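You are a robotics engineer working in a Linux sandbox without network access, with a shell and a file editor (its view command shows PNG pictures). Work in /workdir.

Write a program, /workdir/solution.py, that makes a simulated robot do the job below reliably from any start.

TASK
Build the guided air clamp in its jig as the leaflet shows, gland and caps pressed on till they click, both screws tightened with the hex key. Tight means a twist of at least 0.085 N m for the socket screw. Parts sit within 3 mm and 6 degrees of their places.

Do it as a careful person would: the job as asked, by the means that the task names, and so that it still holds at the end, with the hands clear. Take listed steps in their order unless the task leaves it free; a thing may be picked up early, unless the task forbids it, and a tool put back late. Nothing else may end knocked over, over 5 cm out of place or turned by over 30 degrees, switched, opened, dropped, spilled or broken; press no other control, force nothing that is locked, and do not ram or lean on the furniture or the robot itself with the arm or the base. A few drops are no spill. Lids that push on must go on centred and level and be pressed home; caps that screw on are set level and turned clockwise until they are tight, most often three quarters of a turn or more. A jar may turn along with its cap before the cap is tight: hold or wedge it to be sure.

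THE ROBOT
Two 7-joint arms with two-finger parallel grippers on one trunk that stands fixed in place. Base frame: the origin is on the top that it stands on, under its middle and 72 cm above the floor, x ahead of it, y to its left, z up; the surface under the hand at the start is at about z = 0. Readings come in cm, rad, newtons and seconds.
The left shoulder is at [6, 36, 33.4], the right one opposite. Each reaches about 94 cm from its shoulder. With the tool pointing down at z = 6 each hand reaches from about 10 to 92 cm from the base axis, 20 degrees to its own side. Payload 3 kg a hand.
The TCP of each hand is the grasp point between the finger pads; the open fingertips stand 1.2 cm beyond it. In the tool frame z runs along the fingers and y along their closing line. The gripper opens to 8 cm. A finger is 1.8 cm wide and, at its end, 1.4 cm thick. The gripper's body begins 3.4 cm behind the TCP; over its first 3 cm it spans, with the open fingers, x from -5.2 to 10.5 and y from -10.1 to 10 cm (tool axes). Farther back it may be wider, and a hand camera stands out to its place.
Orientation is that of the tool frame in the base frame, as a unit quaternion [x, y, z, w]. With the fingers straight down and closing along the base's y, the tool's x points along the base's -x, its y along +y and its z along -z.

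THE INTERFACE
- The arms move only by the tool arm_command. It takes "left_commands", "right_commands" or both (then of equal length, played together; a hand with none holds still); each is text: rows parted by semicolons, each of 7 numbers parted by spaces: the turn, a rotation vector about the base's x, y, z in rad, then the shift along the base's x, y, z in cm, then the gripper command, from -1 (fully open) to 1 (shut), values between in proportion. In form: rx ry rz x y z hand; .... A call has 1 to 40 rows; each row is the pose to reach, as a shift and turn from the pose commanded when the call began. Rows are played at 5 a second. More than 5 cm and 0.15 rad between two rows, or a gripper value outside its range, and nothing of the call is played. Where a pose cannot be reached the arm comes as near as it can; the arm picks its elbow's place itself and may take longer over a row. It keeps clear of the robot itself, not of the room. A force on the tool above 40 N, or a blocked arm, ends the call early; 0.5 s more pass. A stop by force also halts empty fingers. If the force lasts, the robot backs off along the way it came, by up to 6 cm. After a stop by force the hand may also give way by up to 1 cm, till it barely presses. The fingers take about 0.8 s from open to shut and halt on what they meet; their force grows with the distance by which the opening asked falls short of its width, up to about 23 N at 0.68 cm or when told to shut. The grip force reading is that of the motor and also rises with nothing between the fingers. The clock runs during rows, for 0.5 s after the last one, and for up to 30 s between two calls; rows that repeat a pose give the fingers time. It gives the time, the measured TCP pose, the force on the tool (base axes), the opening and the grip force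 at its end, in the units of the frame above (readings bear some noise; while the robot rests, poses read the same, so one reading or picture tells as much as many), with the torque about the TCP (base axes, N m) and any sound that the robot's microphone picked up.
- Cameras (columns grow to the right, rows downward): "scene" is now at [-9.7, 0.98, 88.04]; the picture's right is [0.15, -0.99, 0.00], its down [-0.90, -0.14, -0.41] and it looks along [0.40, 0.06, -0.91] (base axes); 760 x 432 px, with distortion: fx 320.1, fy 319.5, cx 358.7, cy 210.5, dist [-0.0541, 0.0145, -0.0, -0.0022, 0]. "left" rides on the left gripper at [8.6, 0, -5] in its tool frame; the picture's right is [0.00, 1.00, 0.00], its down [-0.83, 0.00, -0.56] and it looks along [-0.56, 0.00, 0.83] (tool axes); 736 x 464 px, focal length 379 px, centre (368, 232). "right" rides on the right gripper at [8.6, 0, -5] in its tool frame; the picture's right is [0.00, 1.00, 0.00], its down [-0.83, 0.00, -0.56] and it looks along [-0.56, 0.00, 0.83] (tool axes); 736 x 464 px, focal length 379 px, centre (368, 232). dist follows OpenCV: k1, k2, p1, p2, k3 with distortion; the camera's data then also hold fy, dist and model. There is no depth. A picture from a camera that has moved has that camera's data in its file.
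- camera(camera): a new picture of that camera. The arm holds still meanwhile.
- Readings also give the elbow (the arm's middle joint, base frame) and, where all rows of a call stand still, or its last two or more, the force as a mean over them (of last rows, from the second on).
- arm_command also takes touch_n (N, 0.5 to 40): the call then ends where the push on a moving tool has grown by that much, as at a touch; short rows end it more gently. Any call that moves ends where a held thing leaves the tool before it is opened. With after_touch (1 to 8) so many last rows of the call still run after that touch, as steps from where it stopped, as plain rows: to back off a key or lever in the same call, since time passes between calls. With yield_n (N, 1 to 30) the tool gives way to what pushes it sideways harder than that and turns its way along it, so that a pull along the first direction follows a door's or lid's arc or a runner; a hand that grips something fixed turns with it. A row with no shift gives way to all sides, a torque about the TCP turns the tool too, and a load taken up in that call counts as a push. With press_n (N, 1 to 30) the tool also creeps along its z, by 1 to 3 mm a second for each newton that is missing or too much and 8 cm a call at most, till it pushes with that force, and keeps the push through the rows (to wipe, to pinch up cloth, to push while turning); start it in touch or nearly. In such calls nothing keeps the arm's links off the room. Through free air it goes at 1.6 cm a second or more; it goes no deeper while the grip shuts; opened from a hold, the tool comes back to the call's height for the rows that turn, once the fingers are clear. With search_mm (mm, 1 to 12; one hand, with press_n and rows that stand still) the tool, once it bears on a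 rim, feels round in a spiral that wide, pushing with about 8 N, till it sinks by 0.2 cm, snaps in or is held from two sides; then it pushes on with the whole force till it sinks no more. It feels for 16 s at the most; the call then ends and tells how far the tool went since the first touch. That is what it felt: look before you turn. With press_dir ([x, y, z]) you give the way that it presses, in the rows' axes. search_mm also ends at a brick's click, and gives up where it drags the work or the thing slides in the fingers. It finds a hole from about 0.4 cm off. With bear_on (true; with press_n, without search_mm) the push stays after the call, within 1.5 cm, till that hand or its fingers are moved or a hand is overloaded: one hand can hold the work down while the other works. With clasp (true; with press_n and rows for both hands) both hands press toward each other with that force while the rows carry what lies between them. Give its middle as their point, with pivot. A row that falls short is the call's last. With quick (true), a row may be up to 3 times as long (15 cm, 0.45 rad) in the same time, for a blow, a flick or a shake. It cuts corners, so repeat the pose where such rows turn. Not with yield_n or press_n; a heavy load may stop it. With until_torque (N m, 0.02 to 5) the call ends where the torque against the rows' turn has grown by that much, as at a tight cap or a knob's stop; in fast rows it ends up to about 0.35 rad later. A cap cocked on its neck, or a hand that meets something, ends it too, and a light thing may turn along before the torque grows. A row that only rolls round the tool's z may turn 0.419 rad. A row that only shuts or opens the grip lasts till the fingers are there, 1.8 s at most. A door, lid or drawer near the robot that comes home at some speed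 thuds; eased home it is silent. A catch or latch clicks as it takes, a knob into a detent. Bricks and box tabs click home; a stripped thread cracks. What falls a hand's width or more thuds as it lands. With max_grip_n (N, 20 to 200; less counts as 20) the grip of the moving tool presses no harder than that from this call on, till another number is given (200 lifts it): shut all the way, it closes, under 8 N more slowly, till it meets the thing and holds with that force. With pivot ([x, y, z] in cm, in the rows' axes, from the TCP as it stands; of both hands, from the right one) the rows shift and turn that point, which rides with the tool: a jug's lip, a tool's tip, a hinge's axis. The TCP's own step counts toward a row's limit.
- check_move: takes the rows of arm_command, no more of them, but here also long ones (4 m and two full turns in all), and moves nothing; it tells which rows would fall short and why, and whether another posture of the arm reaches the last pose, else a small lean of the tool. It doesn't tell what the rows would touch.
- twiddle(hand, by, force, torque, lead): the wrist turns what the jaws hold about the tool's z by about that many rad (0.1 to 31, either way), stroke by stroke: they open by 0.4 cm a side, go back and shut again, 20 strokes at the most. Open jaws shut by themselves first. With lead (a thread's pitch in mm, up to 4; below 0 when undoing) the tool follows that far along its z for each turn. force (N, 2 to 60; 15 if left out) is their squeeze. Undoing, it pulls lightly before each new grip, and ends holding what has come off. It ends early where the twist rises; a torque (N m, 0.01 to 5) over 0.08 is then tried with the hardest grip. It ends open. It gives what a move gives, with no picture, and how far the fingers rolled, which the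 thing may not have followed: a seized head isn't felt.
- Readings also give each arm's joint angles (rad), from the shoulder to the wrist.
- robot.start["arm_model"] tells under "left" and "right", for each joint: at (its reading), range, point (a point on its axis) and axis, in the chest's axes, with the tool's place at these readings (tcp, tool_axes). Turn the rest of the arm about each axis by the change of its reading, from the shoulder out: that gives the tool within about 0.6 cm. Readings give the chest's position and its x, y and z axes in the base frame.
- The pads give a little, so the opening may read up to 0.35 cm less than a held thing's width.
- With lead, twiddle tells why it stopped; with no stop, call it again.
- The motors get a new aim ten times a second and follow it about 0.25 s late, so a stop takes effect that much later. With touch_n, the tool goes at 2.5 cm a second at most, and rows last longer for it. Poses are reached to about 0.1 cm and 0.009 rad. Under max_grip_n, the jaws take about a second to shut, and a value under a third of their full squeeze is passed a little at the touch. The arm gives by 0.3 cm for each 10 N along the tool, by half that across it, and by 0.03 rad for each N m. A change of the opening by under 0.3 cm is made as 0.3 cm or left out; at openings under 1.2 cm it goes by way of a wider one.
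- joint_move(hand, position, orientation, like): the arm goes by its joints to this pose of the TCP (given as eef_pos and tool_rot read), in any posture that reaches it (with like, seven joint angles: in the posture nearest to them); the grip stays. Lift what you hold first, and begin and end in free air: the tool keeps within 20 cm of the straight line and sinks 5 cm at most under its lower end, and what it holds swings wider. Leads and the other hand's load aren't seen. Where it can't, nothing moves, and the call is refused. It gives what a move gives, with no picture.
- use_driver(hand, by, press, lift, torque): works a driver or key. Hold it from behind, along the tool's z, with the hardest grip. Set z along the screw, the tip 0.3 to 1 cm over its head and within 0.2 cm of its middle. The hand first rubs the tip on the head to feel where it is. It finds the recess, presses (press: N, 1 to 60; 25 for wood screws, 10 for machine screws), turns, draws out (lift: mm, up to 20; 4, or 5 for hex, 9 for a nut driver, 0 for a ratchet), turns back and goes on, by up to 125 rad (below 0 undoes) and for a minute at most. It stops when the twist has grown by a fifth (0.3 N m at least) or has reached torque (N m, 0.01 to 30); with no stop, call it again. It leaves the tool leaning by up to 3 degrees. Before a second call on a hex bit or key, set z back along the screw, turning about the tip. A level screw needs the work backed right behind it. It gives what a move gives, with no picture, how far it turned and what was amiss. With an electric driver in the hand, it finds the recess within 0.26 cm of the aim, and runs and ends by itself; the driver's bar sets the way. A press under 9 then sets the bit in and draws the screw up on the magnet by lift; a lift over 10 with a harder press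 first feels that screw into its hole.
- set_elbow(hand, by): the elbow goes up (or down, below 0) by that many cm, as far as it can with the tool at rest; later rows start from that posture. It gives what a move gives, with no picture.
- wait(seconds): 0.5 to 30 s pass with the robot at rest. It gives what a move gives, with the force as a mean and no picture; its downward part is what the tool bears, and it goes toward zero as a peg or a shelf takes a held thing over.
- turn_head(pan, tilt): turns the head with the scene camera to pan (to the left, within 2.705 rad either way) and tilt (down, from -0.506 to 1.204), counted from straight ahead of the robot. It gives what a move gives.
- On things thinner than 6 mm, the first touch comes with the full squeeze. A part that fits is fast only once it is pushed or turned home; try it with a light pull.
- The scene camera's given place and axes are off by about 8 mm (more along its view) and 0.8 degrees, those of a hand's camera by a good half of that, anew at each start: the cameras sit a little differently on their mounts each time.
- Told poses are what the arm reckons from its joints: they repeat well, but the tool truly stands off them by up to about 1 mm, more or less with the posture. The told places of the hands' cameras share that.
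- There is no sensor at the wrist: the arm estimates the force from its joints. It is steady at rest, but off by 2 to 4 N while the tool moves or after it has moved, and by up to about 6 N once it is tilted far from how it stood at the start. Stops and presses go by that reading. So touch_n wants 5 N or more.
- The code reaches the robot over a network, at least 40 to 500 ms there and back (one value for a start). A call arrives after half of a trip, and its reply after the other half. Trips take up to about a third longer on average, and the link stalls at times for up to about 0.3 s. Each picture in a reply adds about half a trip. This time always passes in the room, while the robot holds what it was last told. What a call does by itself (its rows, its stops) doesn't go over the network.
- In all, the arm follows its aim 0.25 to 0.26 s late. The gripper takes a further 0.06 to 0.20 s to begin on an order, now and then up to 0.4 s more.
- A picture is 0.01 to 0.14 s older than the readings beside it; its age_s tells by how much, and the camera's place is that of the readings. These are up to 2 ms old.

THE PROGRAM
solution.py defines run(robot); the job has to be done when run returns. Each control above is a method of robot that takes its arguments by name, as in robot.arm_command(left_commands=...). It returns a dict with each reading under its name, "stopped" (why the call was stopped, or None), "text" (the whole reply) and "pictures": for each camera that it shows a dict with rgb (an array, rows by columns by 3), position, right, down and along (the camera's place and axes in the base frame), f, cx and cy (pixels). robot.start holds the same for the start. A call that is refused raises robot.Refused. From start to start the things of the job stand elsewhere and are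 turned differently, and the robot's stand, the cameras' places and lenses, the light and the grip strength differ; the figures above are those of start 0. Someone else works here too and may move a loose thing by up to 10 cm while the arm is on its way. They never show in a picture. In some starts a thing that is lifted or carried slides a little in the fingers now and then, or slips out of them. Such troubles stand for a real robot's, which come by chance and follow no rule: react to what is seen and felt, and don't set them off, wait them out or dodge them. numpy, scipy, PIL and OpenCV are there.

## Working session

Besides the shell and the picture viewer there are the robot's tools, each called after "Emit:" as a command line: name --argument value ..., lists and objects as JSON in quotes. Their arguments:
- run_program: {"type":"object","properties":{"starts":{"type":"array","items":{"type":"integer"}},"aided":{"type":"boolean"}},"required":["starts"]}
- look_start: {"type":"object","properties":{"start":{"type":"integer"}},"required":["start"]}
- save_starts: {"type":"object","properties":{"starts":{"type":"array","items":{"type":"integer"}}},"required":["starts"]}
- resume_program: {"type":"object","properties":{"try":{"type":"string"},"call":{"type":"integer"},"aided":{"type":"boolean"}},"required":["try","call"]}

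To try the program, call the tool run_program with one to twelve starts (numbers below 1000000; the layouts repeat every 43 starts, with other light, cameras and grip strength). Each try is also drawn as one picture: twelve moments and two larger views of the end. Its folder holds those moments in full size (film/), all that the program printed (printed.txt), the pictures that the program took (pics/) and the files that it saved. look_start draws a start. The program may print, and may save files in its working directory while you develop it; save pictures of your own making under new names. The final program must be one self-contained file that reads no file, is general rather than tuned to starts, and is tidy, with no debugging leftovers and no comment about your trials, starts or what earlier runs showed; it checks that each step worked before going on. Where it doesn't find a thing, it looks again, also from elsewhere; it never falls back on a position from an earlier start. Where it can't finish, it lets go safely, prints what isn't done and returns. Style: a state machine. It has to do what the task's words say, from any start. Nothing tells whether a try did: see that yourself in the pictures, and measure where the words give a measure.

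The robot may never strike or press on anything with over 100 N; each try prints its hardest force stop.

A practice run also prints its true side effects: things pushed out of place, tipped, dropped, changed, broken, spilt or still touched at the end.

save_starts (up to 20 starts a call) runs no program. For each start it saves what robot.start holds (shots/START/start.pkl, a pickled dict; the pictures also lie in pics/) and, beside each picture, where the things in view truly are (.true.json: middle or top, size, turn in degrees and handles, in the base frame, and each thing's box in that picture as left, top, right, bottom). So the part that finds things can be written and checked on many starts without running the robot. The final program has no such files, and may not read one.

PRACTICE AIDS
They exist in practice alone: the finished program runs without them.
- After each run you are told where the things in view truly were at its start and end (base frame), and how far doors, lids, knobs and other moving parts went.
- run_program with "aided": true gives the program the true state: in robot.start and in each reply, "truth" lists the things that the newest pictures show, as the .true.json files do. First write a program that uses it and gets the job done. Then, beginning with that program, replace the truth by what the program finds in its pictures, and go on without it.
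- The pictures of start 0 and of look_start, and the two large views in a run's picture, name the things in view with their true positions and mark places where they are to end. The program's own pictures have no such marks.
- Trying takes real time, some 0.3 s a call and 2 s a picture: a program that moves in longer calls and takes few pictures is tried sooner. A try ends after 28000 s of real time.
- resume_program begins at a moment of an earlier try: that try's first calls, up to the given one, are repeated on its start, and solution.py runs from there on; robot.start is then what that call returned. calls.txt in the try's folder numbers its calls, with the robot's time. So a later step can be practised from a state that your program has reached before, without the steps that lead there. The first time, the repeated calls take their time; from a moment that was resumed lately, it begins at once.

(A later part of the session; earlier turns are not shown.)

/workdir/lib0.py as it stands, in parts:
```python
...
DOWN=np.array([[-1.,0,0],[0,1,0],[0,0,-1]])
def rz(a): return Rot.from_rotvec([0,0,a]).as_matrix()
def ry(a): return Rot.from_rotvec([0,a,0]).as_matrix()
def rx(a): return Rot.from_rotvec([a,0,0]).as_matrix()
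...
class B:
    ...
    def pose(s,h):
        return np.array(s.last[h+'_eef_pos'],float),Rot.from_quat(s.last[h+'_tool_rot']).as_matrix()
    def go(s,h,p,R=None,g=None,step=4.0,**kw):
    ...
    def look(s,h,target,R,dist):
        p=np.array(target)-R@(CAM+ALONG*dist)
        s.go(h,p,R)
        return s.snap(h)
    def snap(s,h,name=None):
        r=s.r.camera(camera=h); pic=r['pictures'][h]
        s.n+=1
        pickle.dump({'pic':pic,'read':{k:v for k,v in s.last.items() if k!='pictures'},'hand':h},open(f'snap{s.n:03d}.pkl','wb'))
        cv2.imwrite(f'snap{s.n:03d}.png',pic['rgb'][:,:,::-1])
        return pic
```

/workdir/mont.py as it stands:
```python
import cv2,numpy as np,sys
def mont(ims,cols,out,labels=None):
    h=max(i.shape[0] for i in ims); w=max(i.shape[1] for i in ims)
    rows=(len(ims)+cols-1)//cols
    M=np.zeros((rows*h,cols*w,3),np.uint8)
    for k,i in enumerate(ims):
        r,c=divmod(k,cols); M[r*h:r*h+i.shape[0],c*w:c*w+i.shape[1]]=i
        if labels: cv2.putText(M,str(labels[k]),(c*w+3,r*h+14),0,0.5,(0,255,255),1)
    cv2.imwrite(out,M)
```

View /workdir/v/a.png

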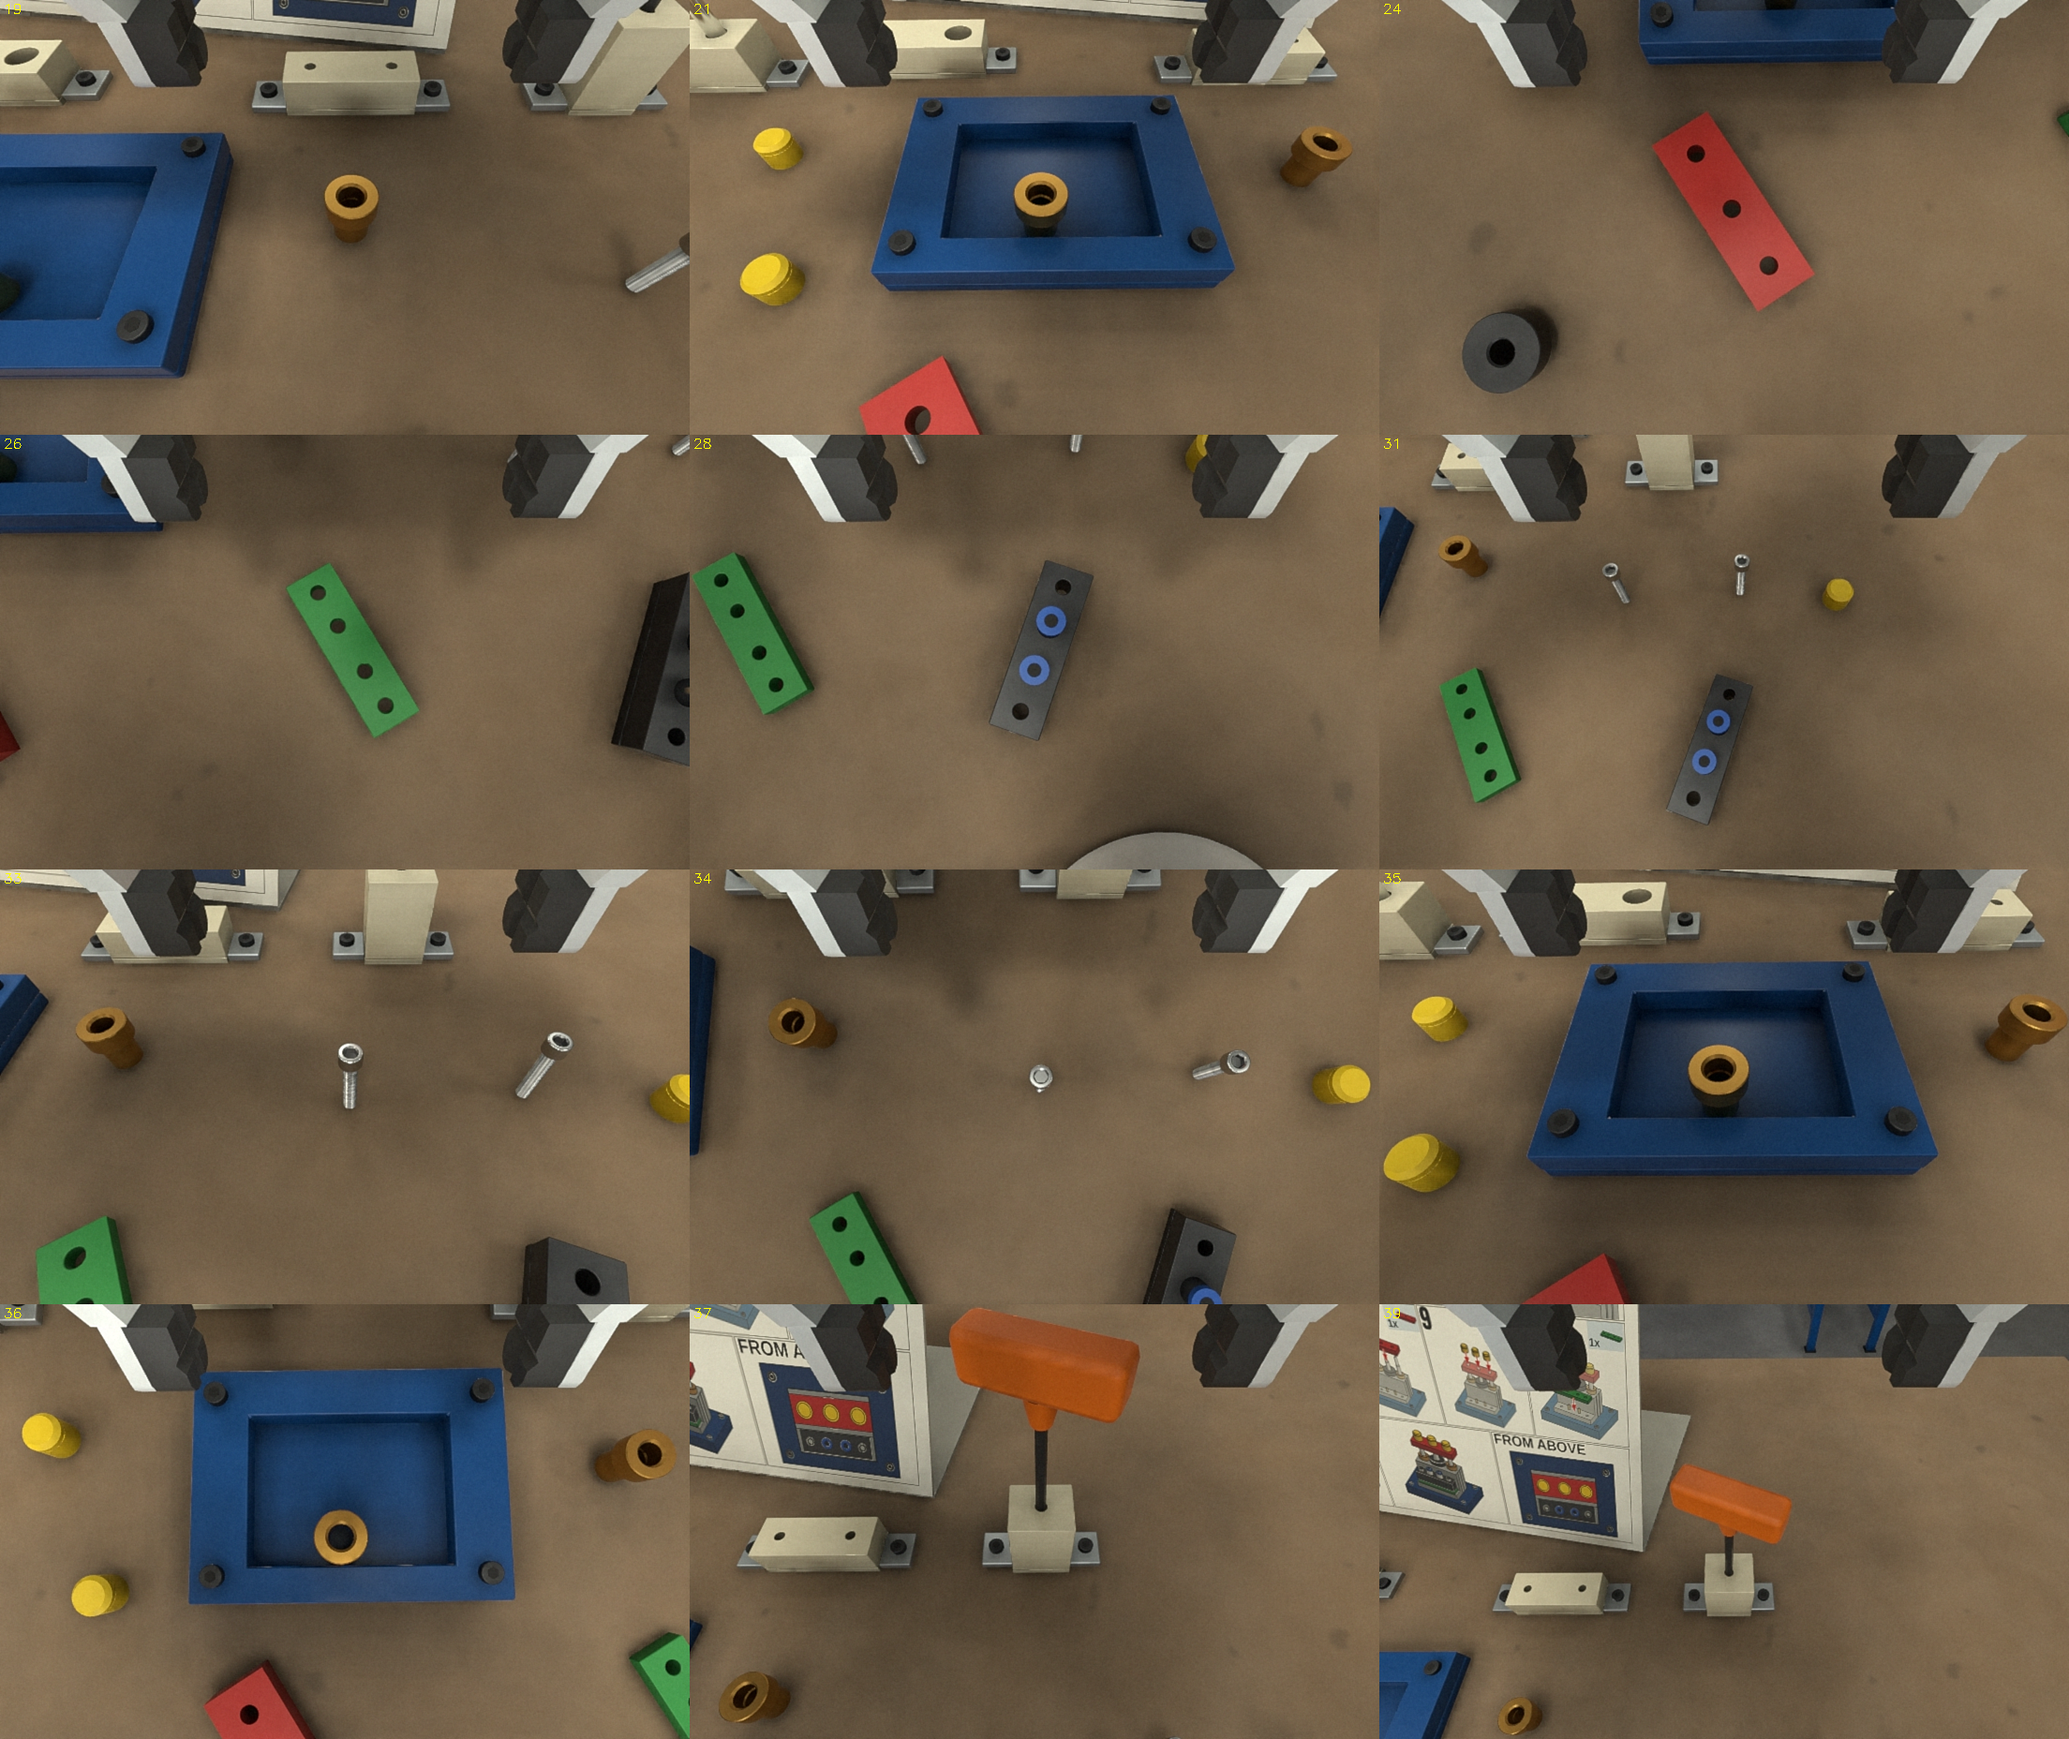

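View /workdir/runs/006_start2/film.png

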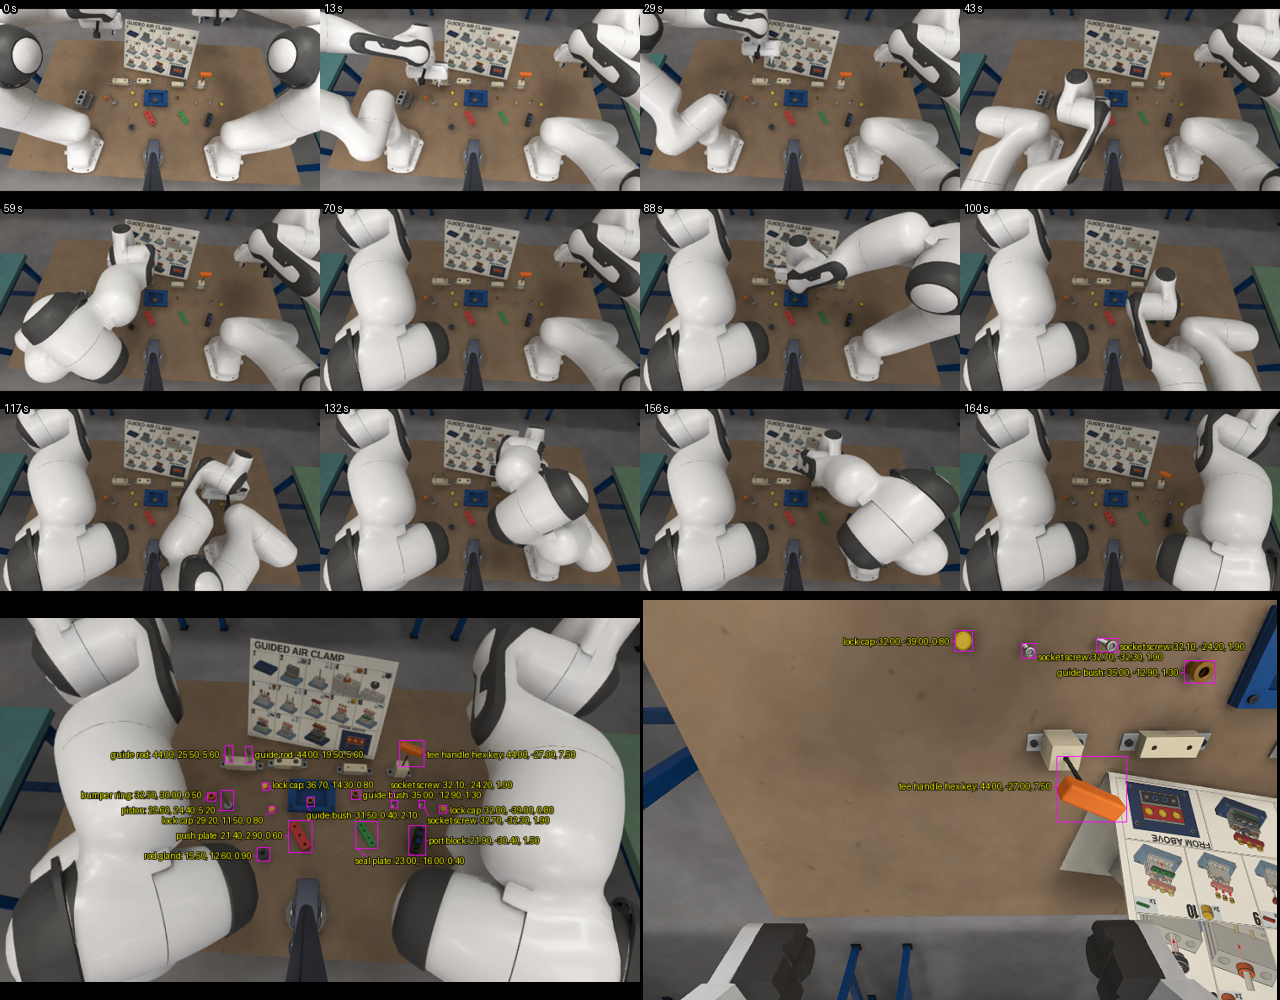

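```bash
cd /workdir; cat lib0.py > solution.py; cat >> solution.py <<'E'
def run(robot):
    b=B(robot)
    # photograph the right hand with the left camera
    P=np.array([38,-10,28.])
    b.go('right',P,DOWN)
    def camR(yaw,el):  # camera looks horizontally toward yaw, el down
        return rz(yaw)@ry(-(np.radians(55.85)-el))@DOWN
    b.go('left',[40,22,36],rz(-1.57)@DOWN)
    b.look('left',P+[0,0,5],camR(-1.57,0.0),30); print(b.pose('left'),b.pose('right'))
    b.go('right',P,rz(0.8)@DOWN); b.snap('left')
    b.go('right',P,rz(1.57)@DOWN); b.snap('left')
    b.go('right',P,rz(1.57)@DOWN,g=1); robot.wait(seconds=1); b.last=robot.wait(seconds=1); b.snap('left'); b.snap('right'); print(b.last['text'])
    b.go('right',P,DOWN,g=-1); b.go('right',P,rz(-1.57)@DOWN); b.snap('left')
    b.go('right',P,DOWN); b.go('right',P+[0,0,-3],rx(1.0)@DOWN); b.snap('left')
    b.go('right',P,DOWN)
    # grip the seal plate across
    c=np.array([23,-16,0.35]); R=rz(np.radians(30))@DOWN
    b.go('right',[c[0],c[1],15],R); b.go('right',[c[0],c[1],1.35],R,g=0.0); print(b.last['text'])
    b.snap('right')
    for w in (3.0,2.7,2.35,2.0,1.7,0):
        b.go('right',[c[0],c[1],1.35],R,g=1-w/4); b.last=robot.wait(seconds=1); print(w,b.last['right_gripper_width'],b.last['right_grasp_force'],b.last['right_force'])
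    b.snap('right')
    b.go('right',[c[0],c[1],1.35],R,g=0.0)
    b.go('right',[c[0],c[1],0.5],R,touch_n=6); print(b.last['text'])
    b.go('right',[c[0],c[1],15],R)
    print(robot.check_move(right_commands='0 0 0 -10 -20 -10 0')['text'])
    print(robot.check_move(right_commands='0 0 0 -10 -20 -10 0').keys())
E
```

```text
(no output)
```

Emit:
run_program --starts '[2]' --aided true

```text
start 2: the program ran to its end; ended at 57 s after 41 calls; force stops 0; side effects: none; picture: runs/007_start2/film.png
truly, at the start (base frame, cm): cylinder body middle [29.8, 41.4, 3.0], turned -8.0 degrees; piston middle [29.6, 24.4, 5.2], turned -62.0 degrees; bumper ring middle [32.5, 30.0, 0.5], turned -27.0 degrees; guide bush middle [35.0, -12.9, 1.3], turned -46.0 degrees; guide rod middle [44.0, 25.5, 5.6], turned -90.0 degrees; guide bush middle [31.5, 0.4, 2.1], turned -21.0 degrees; guide rod middle [44.0, 19.5, 5.6], turned -90.0 degrees; push plate middle [21.4, 2.9, 0.6], turned 32.0 degrees; seal plate middle [23.0, -16.0, 0.4], turned -150.0 degrees; port block middle [21.9, -30.4, 1.5], turned 160.0 degrees; rod gland middle [15.5, 12.6, 0.9], turned -36.0 degrees; lock cap middle [32.0, -39.0, 0.8], turned -126.0 degrees; lock cap middle [29.2, 11.5, 0.8], turned -133.0 degrees; lock cap middle [36.7, 14.3, 0.8], turned 118.0 degrees; socket screw middle [32.7, -32.3, 1.9], turned -148.0 degrees; socket screw middle [32.1, -24.2, 1.9], turned 176.0 degrees
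truly, at the end (base frame, cm): cylinder body middle [29.8, 41.4, 3.0], turned -8.0 degrees; piston middle [29.6, 24.4, 5.2], turned -62.0 degrees; bumper ring middle [32.5, 30.0, 0.5], turned -27.0 degrees; guide bush middle [35.0, -12.9, 1.3], turned -46.0 degrees; guide rod middle [44.0, 25.5, 5.6], turned -90.0 degrees; guide bush middle [31.5, 0.4, 2.1], turned -21.0 degrees; guide rod middle [44.0, 19.5, 5.6], turned -90.0 degrees; push plate middle [21.4, 2.9, 0.6], turned 32.0 degrees; seal plate middle [23.0, -16.1, 0.4], turned -150.0 degrees; port block middle [21.9, -30.4, 1.5], turned 160.0 degrees; rod gland middle [15.5, 12.6, 0.9], turned -36.0 degrees; lock cap middle [32.0, -39.0, 0.8], turned -126.0 degrees; lock cap middle [29.2, 11.5, 0.8], turned -133.0 degrees; lock cap middle [36.7, 14.3, 0.8], turned 118.0 degrees; socket screw middle [32.7, -32.3, 1.9], turned -148.0 degrees; socket screw middle [32.1, -24.2, 1.9], turned 176.0 degrees
-0.01, 33.39]
chest axes: [[1.0, 0.0, 0.0], [0.0, 1.0, 0.0], [0.0, 0.0, 1.0]]
head pan, tilt: [0.047, 1.122]
clock: 35.8
left_eef_pos: [37.99, 11.06, 37.3]
left_tool_rot: [0.625, 0.627, -0.329, 0.329]
left_force: [0.3, 3.1, 0.7]
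left_ft_torque: [-0.42, 0.06, -0.05]
left_gripper_width: 8.01
left_grasp_force: 0.1
left_joint angles: [0.84, -0.693, -0.396, 2.768, 0.935, 0.75, -1.724]
left_elbow: [-1.2, 48.81, 62.61]
right_eef_pos: [23.02, -16.06, 1.36]
right_tool_rot: [-0.26, 0.966, -0.002, -0.002]
right_force: [-1.3, 0.4, 1.1]
right_ft_torque: [0.17, -0.12, -0.06]
right_gripper_width: 3.98
right_grasp_force: 0.1
right_joint angles: [-0.405, -1.171, 2.007, 2.902, 1.895, 1.084, -0.682]
right_elbow: [-19.09, -17.09, 42.51]
right joints allow a turn about the tool's z of: [2.793, -3.142]
chest position: [-0.0, -0.01, 33.39]
chest axes: [[1.0, 0.0, 0.0], [0.0, 1.0, 0.0], [0.0, 0.0, 1.0]]
head pan, tilt: [0.047, 1.122]
3.0 2.99 0.1 [-1.0, 0.2, 1.0]
2.7 2.68 0.0 [-1.2, -0.2, 1.0]
2.35 2.39 0.6 [-1.6, -0.3, 1.2]
2.0 2.34 22.9 [-0.9, -0.2, 1.4]
1.7 2.29 41.6 [-1.0, -0.2, 0.9]
0 2.29 41.8 [-0.4, 0.3, 0.4]
stopped stopped in row 1 (right hand): the force on the tool changed by as much as was asked; the commanded pose now lies on the row's line, as far along as the tool got
clock: 55.7
left_eef_pos: [37.99, 11.05, 37.29]
left_tool_rot: [0.625, 0.626, -0.33, 0.329]
left_force: [0.3, 3.1, 0.6]
left_ft_torque: [-0.42, 0.07, -0.05]
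left_gripper_width: 8.01
left_grasp_force: 0.0
left_joint angles: [0.841, -0.693, -0.396, 2.768, 0.935, 0.75, -1.724]
left_elbow: [-1.2, 48.81, 62.61]
right_eef_pos: [23.01, -15.98, 1.22]
right_tool_rot: [-0.261, 0.965, 0.0, 0.0]
right_force: [-0.9, 1.1, 1.1]
right_ft_torque: [-0.09, -0.16, -0.04]
right_gripper_width: 4.0
right_grasp_force: 0.0
right_joint angles: [-0.408, -1.166, 2.012, 2.901, 1.904, 1.075, -0.688]
right_elbow: [-18.98, -17.0, 42.6]
right joints allow a turn about the tool's z of: [2.967, -3.142]
chest position: [-0.0, -0.01, 33.39]
chest axes: [[1.0, 0.0, 0.0], [0.0, 1.0, 0.0], [0.0, 0.0, 1.0]]
head pan, tilt: [0.047, 1.122]
stopped in row 1 (right hand): the force on the tool changed by as much as was asked; the commanded pose now lies on the row's line, as far along as the tool got
right hand would fall short: row 1 (row 1: joint 4 at its end (1 is at the shoulder); short by 24.2 cm and 0.0 rad; no clear posture reaches the last pose from here)
dict_keys(['stopped', 'text', 'right hand would fall short', 'truth', 'pictures'])
```

```bash
cd /workdir; head -c 700 runs/007_start2/printed.txt; grep -n "width" runs/007_start2/printed.txt; python3 - <<'E'
from mont import *
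L=[1,2,3,4,5,6,7,8,9]
mont([cv2.imread(f'runs/007_start2/snap{i:03d}.png')[::-1,::-1] for i in L],3,'v/a.png',L)
E
cat runs/007_start2/calls.txt | tr '\n' ';'
```

```text
(array([38.  , 11.04, 37.29]), array([[-0.00250341,  0.999996  ,  0.00131569],
       [ 0.56713416,  0.00250341, -0.82362163],
       [-0.82362163, -0.00131569, -0.56713816]])) (array([ 38.02, -10.  ,  28.01]), array([[-1.,  0.,  0.],
       [ 0.,  1.,  0.],
       [ 0.,  0., -1.]]))
clock: 16.6
left_eef_pos: [37.99, 11.05, 37.3]
left_tool_rot: [0.625, 0.626, -0.33, 0.329]
left_force: [0.1, 3.6, 1.2]
left_mean force: [0.06, 3.77, 1.16]
left_ft_torque: [-0.32, 0.37, -0.01]
left_gripper_width: 8.01
left_grasp_force: 0.0
left_joint angles: [0.841, -0.693, -0.396, 2.768, 0.935, 0.75, -1.724]
left_elbow: [-1.2, 48.81, 62.61]
right_eef_pos: [37.97, -9.98, 27.98]
right_tool_rot: [-0.706, 0.708, 0.012:left_gripper_width: 8.01
21:right_gripper_width: 0.0
33:left_gripper_width: 8.01
41:right_gripper_width: 3.98
61:left_gripper_width: 8.01
69:right_gripper_width: 4.0
1 2.2 s arm_command;2 5.5 s arm_command;3 7.7 s arm_command;4 7.8 s camera;5 9.9 s arm_command;6 10.0 s camera;7 11.9 s arm_command;8 12.0 s camera;9 13.4 s arm_command;10 15.0 s wait;11 16.6 s wait;12 16.7 s camera;13 16.9 s camera;14 20.1 s arm_command;15 23.3 s arm_command;16 23.5 s camera;17 26.8 s arm_command;18 29.0 s arm_command;19 29.1 s camera;20 31.4 s arm_command;21 34.4 s arm_command;22 35.8 s arm_command;23 35.9 s camera;24 37.3 s arm_command;25 38.9 s wait;26 40.2 s arm_command;27 41.8 s wait;28 43.2 s arm_command;29 44.8 s wait;30 46.1 s arm_command;31 47.7 s wait;32 49.1 s arm_command;33 50.7 s wait;34 51.5 s arm_command;35 53.1 s wait;36 53.2 s camera;37 54.6 s arm_command;38 55.7 s arm_command;39 57.1 s arm_command;40 57.2 s check_move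;41 57.3 s check_move;
```

View /workdir/v/a.png

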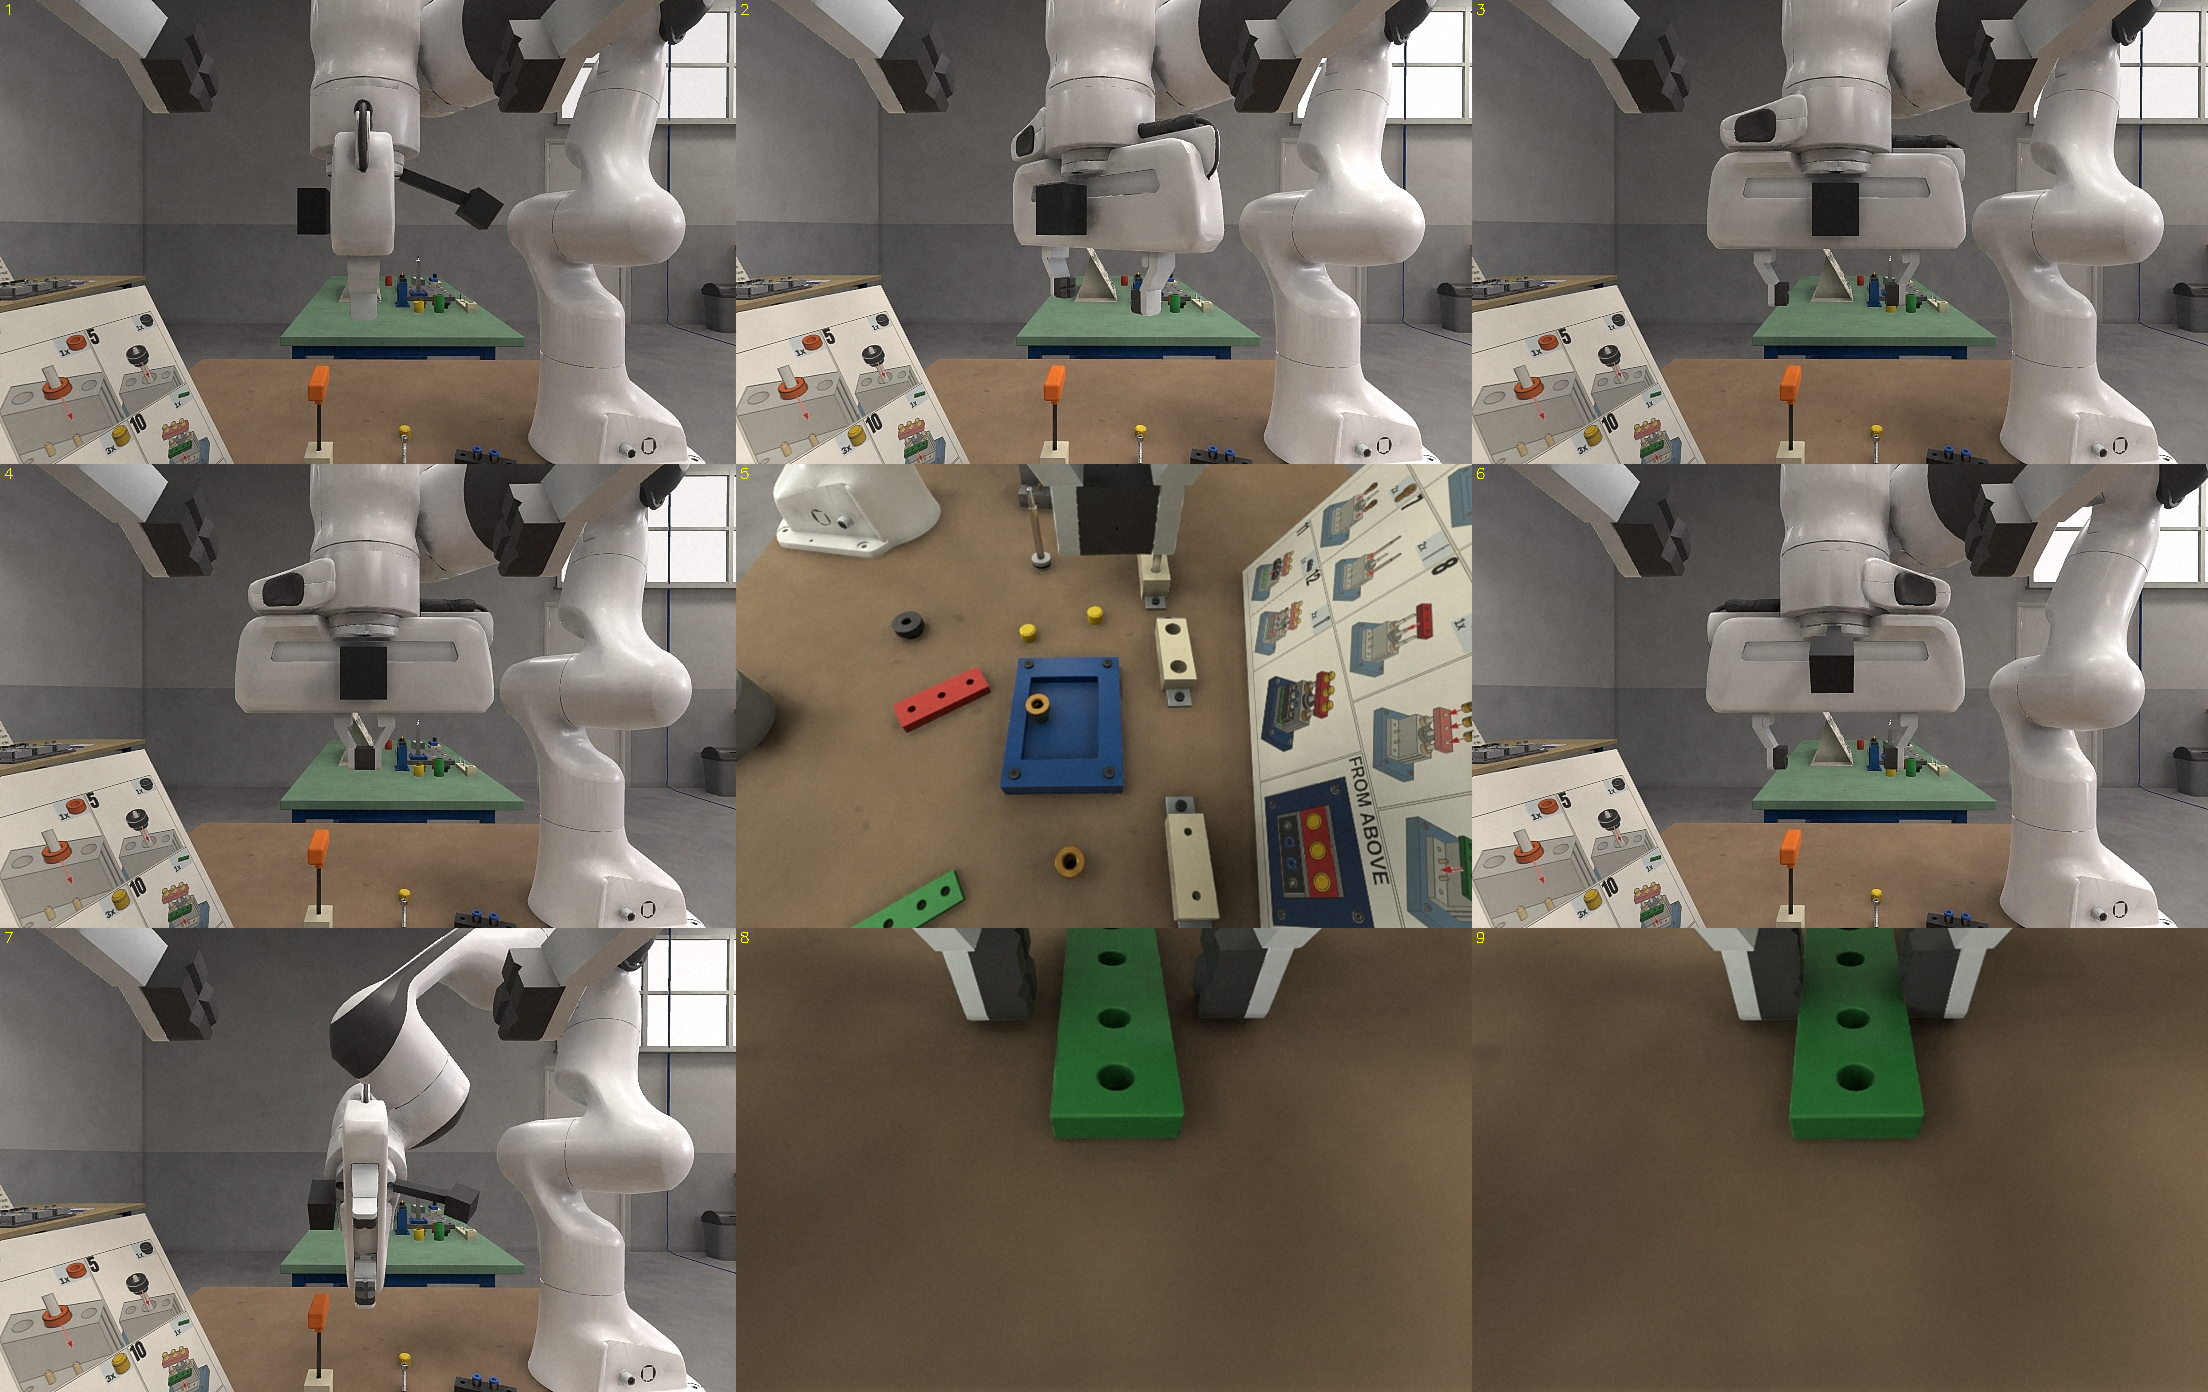

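```bash
cd /workdir; python3 - <<'E'
from mont import *
ims=[]
for i,(x0,y0) in ((1,(270,100)),(3,(220,100)),(4,(220,100)),(7,(250,150))):
    im=cv2.imread(f'runs/007_start2/snap{i:03d}.png')[::-1,::-1][y0:y0+240,x0:x0+280]
    im=cv2.resize(im,None,fx=3,fy=3,interpolation=cv2.INTER_CUBIC)
    ims.append(im)
mont(ims,2,'v/a.png')
E
```

```text
(no output)
```

View /workdir/v/a.png

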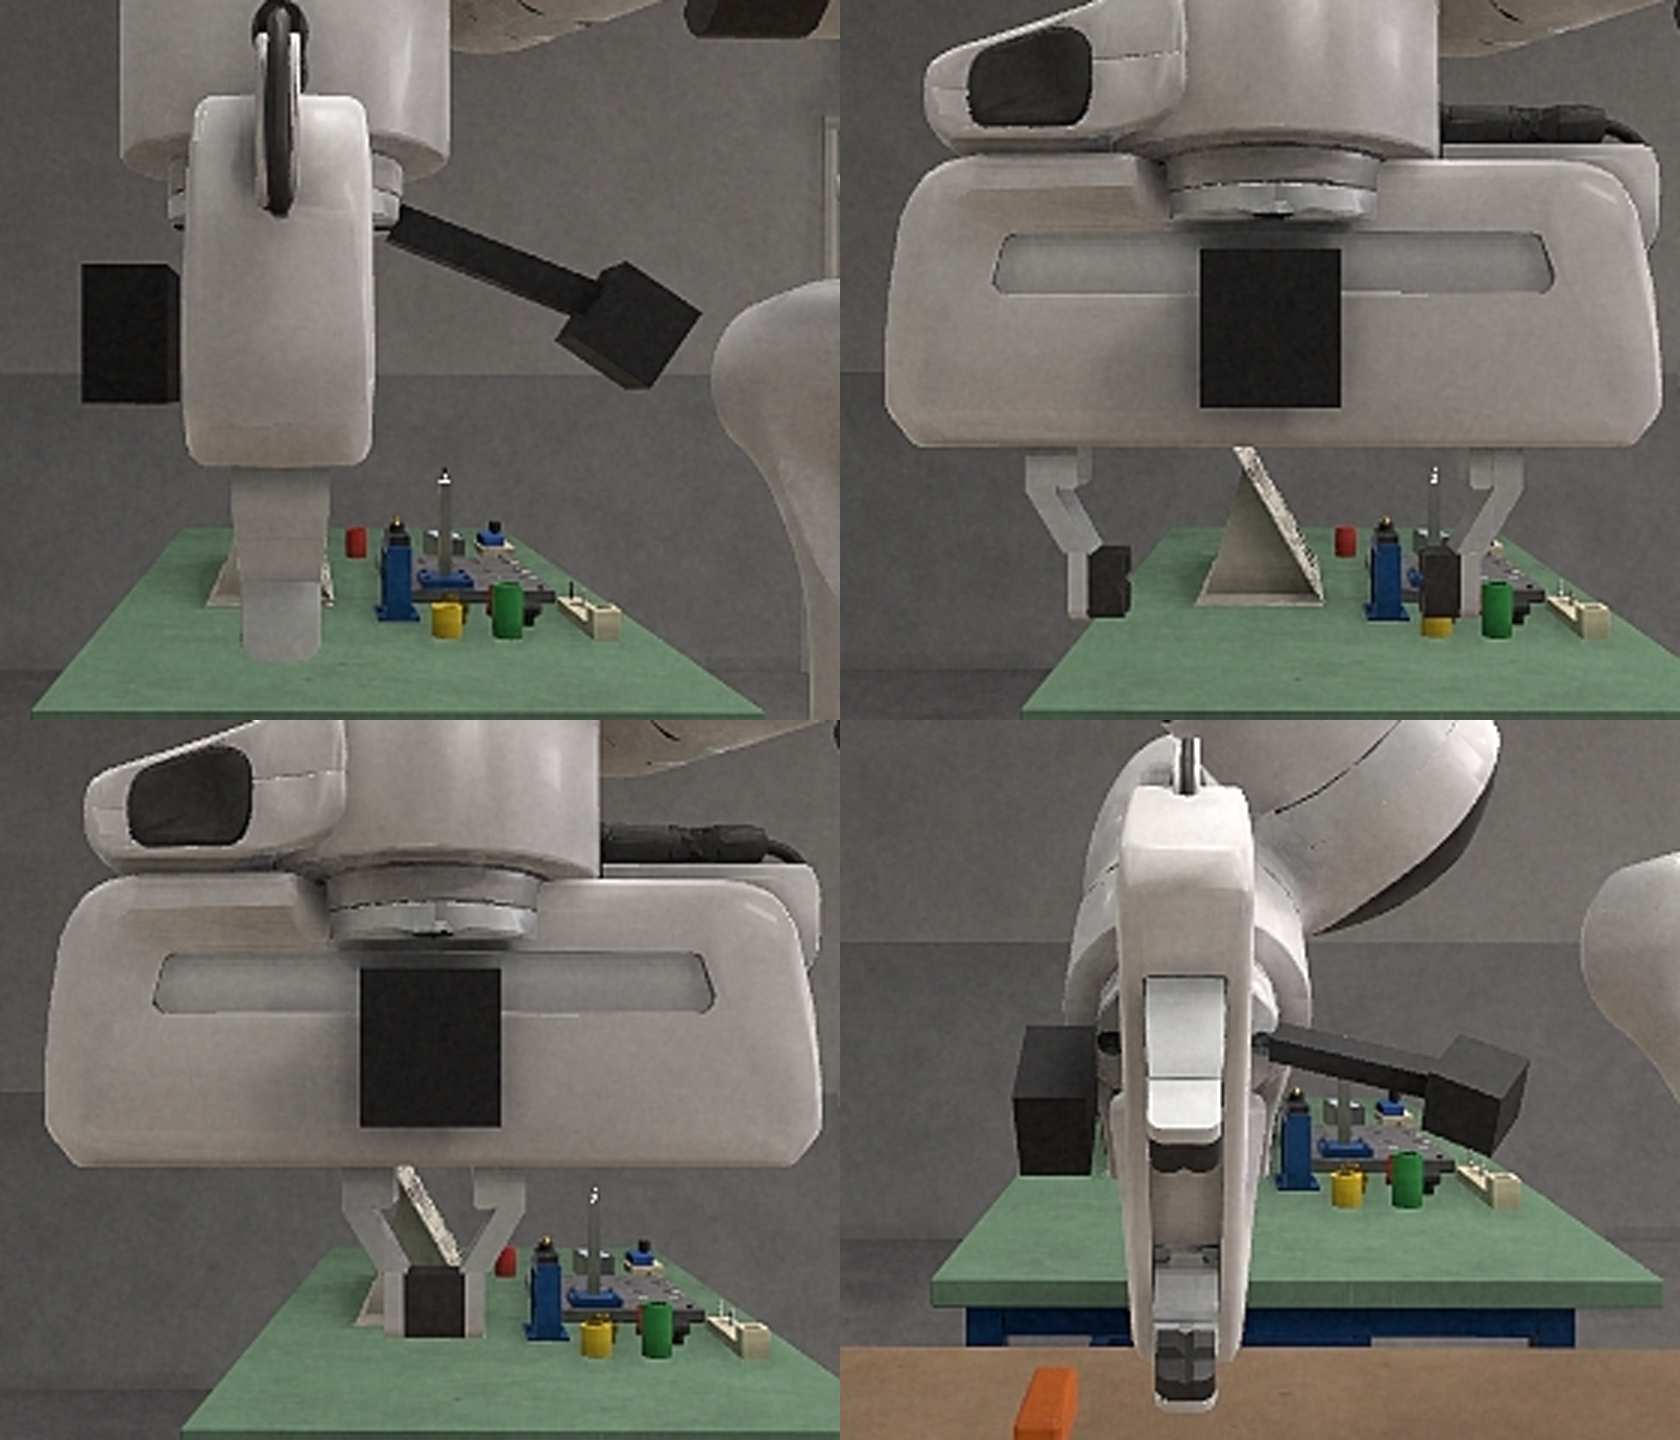

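```bash
cd /workdir; cat > t.py <<'E'
import pickle,json,numpy as np,cv2
from scipy.spatial.transform import Rotation as Rot
import matplotlib
E
python3 t.py; cat > t.py <<'E'
import pickle,json,numpy as np,cv2
from scipy.spatial.transform import Rotation as Rot
col={'cylinder body':(128,128,128),'piston':(255,0,255),'bumper ring':(0,128,255),'guide bush':(0,80,140),'guide rod':(200,200,200),'push plate':(0,0,255),'seal plate':(0,200,0),'port block':(255,0,0),'rod gland':(0,0,0),'lock cap':(0,220,220),'socket screw':(255,200,0),'tee handle hex key':(150,200,255),'leaflet':(100,255,100)}
im=np.full((900,1300,3),255,np.uint8)
P=lambda x,y:(int(650-y*10),int(800-x*10))
for x in range(0,80,10): cv2.line(im,P(x,-70),P(x,70),(230,230,230))
for y in range(-60,70,10): cv2.line(im,P(0,y),P(80,y),(230,230,230))
for s in range(43):
    st=pickle.load(open(f'shots/{s}/start.pkl','rb'))
    seen={}
    for c in ('scene','left','right'):
        for th in json.load(open(f'shots/{s}/pics/000_{c}.true.json'))['things']: seen[(th['name'],tuple(th['centre']))]=th
    for (n,c),th in seen.items(): cv2.circle(im,P(c[0],c[1]),5,col[n],-1)
    o=[]
    for h in ('left','right'):
        p=st['pictures'][h]; R=Rot.from_quat(st[h+'_tool_rot']).as_matrix()
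        o.append((list((R.T@(p['position']-st[h+'_eef_pos'])).round(1)),list((R.T@p['along']).round(2)),p['f'],p['rgb'].shape,p['cx'],'dist' in p))
    if s%4==0: print(s,str(o).replace('np.float64',''),st['pictures']['scene']['position'],st['pictures']['scene']['f'],st['pictures']['scene']['rgb'].shape,st['arm_model']['left']['point'][0],st['arm_model']['right']['point'][0],st['chest position'])
for y in (36,-36):
    for r in (8,20,30): cv2.circle(im,P(6,y),r*10,(0,0,0))
cv2.imwrite('v/a.png',im)
E
python3 t.py
```

```text
0 [([(8.6), (-0.0), (-5.0)], [(-0.56), (0.0), (0.83)], 379.4, (464, 736, 3), 368.0, False), ([(8.6), (-0.0), (-5.0)], [(-0.56), (0.0), (0.83)], 379.4, (464, 736, 3), 368.0, False)] [-9.7   0.98 88.04] 320.1 (432, 760, 3) [6.0, 36.0, 0.0] [6.0, -36.0, 0.0] [-0.01, -0.02, 33.42]
4 [([(8.6), (-0.0), (-5.0)], [(-0.56), (0.0), (0.83)], 379.4, (464, 736, 3), 368.0, False), ([(8.6), (-0.0), (-5.0)], [(-0.56), (0.0), (0.83)], 379.4, (464, 736, 3), 368.0, False)] [-9.59  1.28 88.17] 366.6 (432, 760, 3) [6.0, 36.0, 0.0] [6.0, -36.0, 0.0] [0.0, -0.01, 33.39]
8 [([(8.6), (0.0), (-5.0)], [(-0.56), (-0.0), (0.83)], 379.4, (464, 736, 3), 368.0, False), ([(8.7), (0.0), (-5.1)], [(-0.56), (-0.0), (0.83)], 379.4, (464, 736, 3), 368.0, False)] [-9.39  0.51 88.25] 359.2 (432, 760, 3) [6.0, 36.0, 0.0] [6.0, -36.0, 0.0] [-0.0, -0.02, 33.4]
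12 [([(8.6), (0.0), (-5.0)], [(-0.56), (-0.0), (0.83)], 379.4, (464, 736, 3), 368.0, False), ([(8.6), (0.0), (-5.0)], [(-0.56), (0.0), (0.83)], 379.4, (464, 736, 3), 368.0, False)] [-9.440e+00 -2.000e-02  8.819e+01] 297.6 (432, 760, 3) [6.0, 36.0, 0.0] [6.0, -36.0, 0.0] [-0.0, -0.0, 33.39]
16 [([(8.6), (-0.0), (-5.0)], [(-0.56), (0.0), (0.83)], 379.4, (464, 736, 3), 368.0, False), ([(8.7), (0.0), (-5.0)], [(-0.56), (0.0), (0.83)], 379.4, (464, 736, 3), 368.0, False)] [-9.69 -0.16 87.99] 379.8 (432, 760, 3) [6.0, 36.0, 0.0] [6.0, -36.0, 0.0] [0.01, 0.0, 33.41]
20 [([(8.6), (0.0), (-5.0)], [(-0.56), (0.0), (0.83)], 379.4, (464, 736, 3), 368.0, False), ([(8.6), (-0.0), (-5.0)], [(-0.56), (0.0), (0.83)], 379.4, (464, 736, 3), 368.0, False)] [-9.45  1.19 88.27] 377.7 (432, 760, 3) [6.0, 36.0, 0.0] [6.0, -36.0, 0.0] [0.01, -0.01, 33.4]
24 [([(8.6), (-0.0), (-5.0)], [(-0.56), (0.0), (0.83)], 379.4, (464, 736, 3), 368.0, False), ([(8.6), (-0.0), (-5.0)], [(-0.56), (0.0), (0.83)], 379.4, (464, 736, 3), 368.0, False)] [-9.89  1.07 87.91] 304.2 (432, 760, 3) [6.0, 36.0, 0.0] [6.0, -36.0, 0.0] [-0.01, 0.01, 33.4]
28 [([(8.7), (0.0), (-5.0)], [(-0.56), (-0.0), (0.83)], 379.4, (464, 736, 3), 368.0, False), ([(8.7), (0.0), (-5.0)], [(-0.56), (-0.0), (0.83)], 379.4, (464, 736, 3), 368.0, False)] [-9.9   0.79 87.87] 340.0 (432, 760, 3) [6.0, 36.0, 0.0] [6.0, -36.0, 0.0] [0.0, 0.0, 33.4]
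32 [([(8.6), (0.0), (-5.0)], [(-0.56), (0.0), (0.83)], 379.4, (464, 736, 3), 368.0, False), ([(8.6), (0.0), (-5.0)], [(-0.56), (0.0), (0.83)], 379.4, (464, 736, 3), 368.0, False)] [-9.77  0.92 87.97] 355.1 (432, 760, 3) [6.0, 36.0, 0.0] [6.0, -36.0, 0.0] [0.01, 0.01, 33.39]
36 [([(8.6), (-0.0), (-5.0)], [(-0.56), (0.0), (0.83)], 379.4, (464, 736, 3), 368.0, False), ([(8.6), (0.0), (-5.0)], [(-0.56), (0.0), (0.83)], 379.4, (464, 736, 3), 368.0, False)] [-9.66 -1.02 88.08] 328.5 (432, 760, 3) [6.0, 36.0, 0.0] [6.0, -36.0, 0.0] [0.0, 0.01, 33.4]
40 [([(8.6), (-0.0), (-5.0)], [(-0.56), (-0.0), (0.83)], 379.4, (464, 736, 3), 368.0, False), ([(8.6), (-0.0), (-5.1)], [(-0.56), (-0.0), (0.83)], 379.4, (464, 736, 3), 368.0, False)] [-9.74  0.67 87.99] 314.6 (432, 760, 3) [6.0, 36.0, 0.0] [6.0, -36.0, 0.0] [-0.01, 0.0, 33.39]Traceback (most recent call last):
  File "/workdir/t.py", line 3, in <module>
    import matplotlib
ModuleNotFoundError: No module named 'matplotlib'
```

View /workdir/v/a.png

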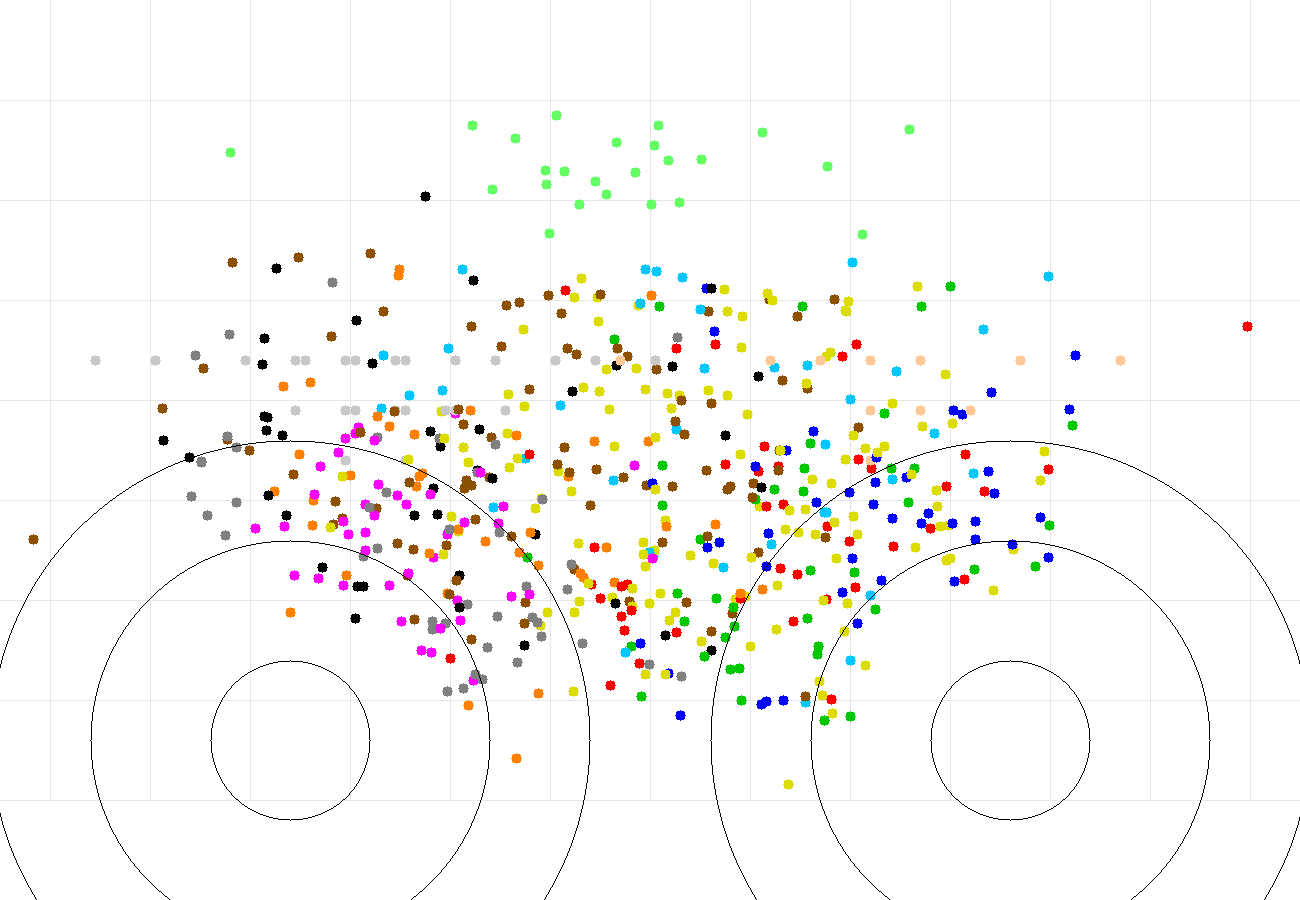

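```bash
cd /workdir; python3 - <<'E'
from mont import *
import pickle
ims=[];L=[6,8,9,11,13,16,17,21,24,25,29,33,35,36,40,41]
for s in L:
    p=pickle.load(open(f'shots/{s}/start.pkl','rb'))['pictures']['scene']['rgb']
    ims.append(p[20:380,110:620,::-1])
mont(ims,4,'v/a.png',L)
E
```

```text
(no output)
```

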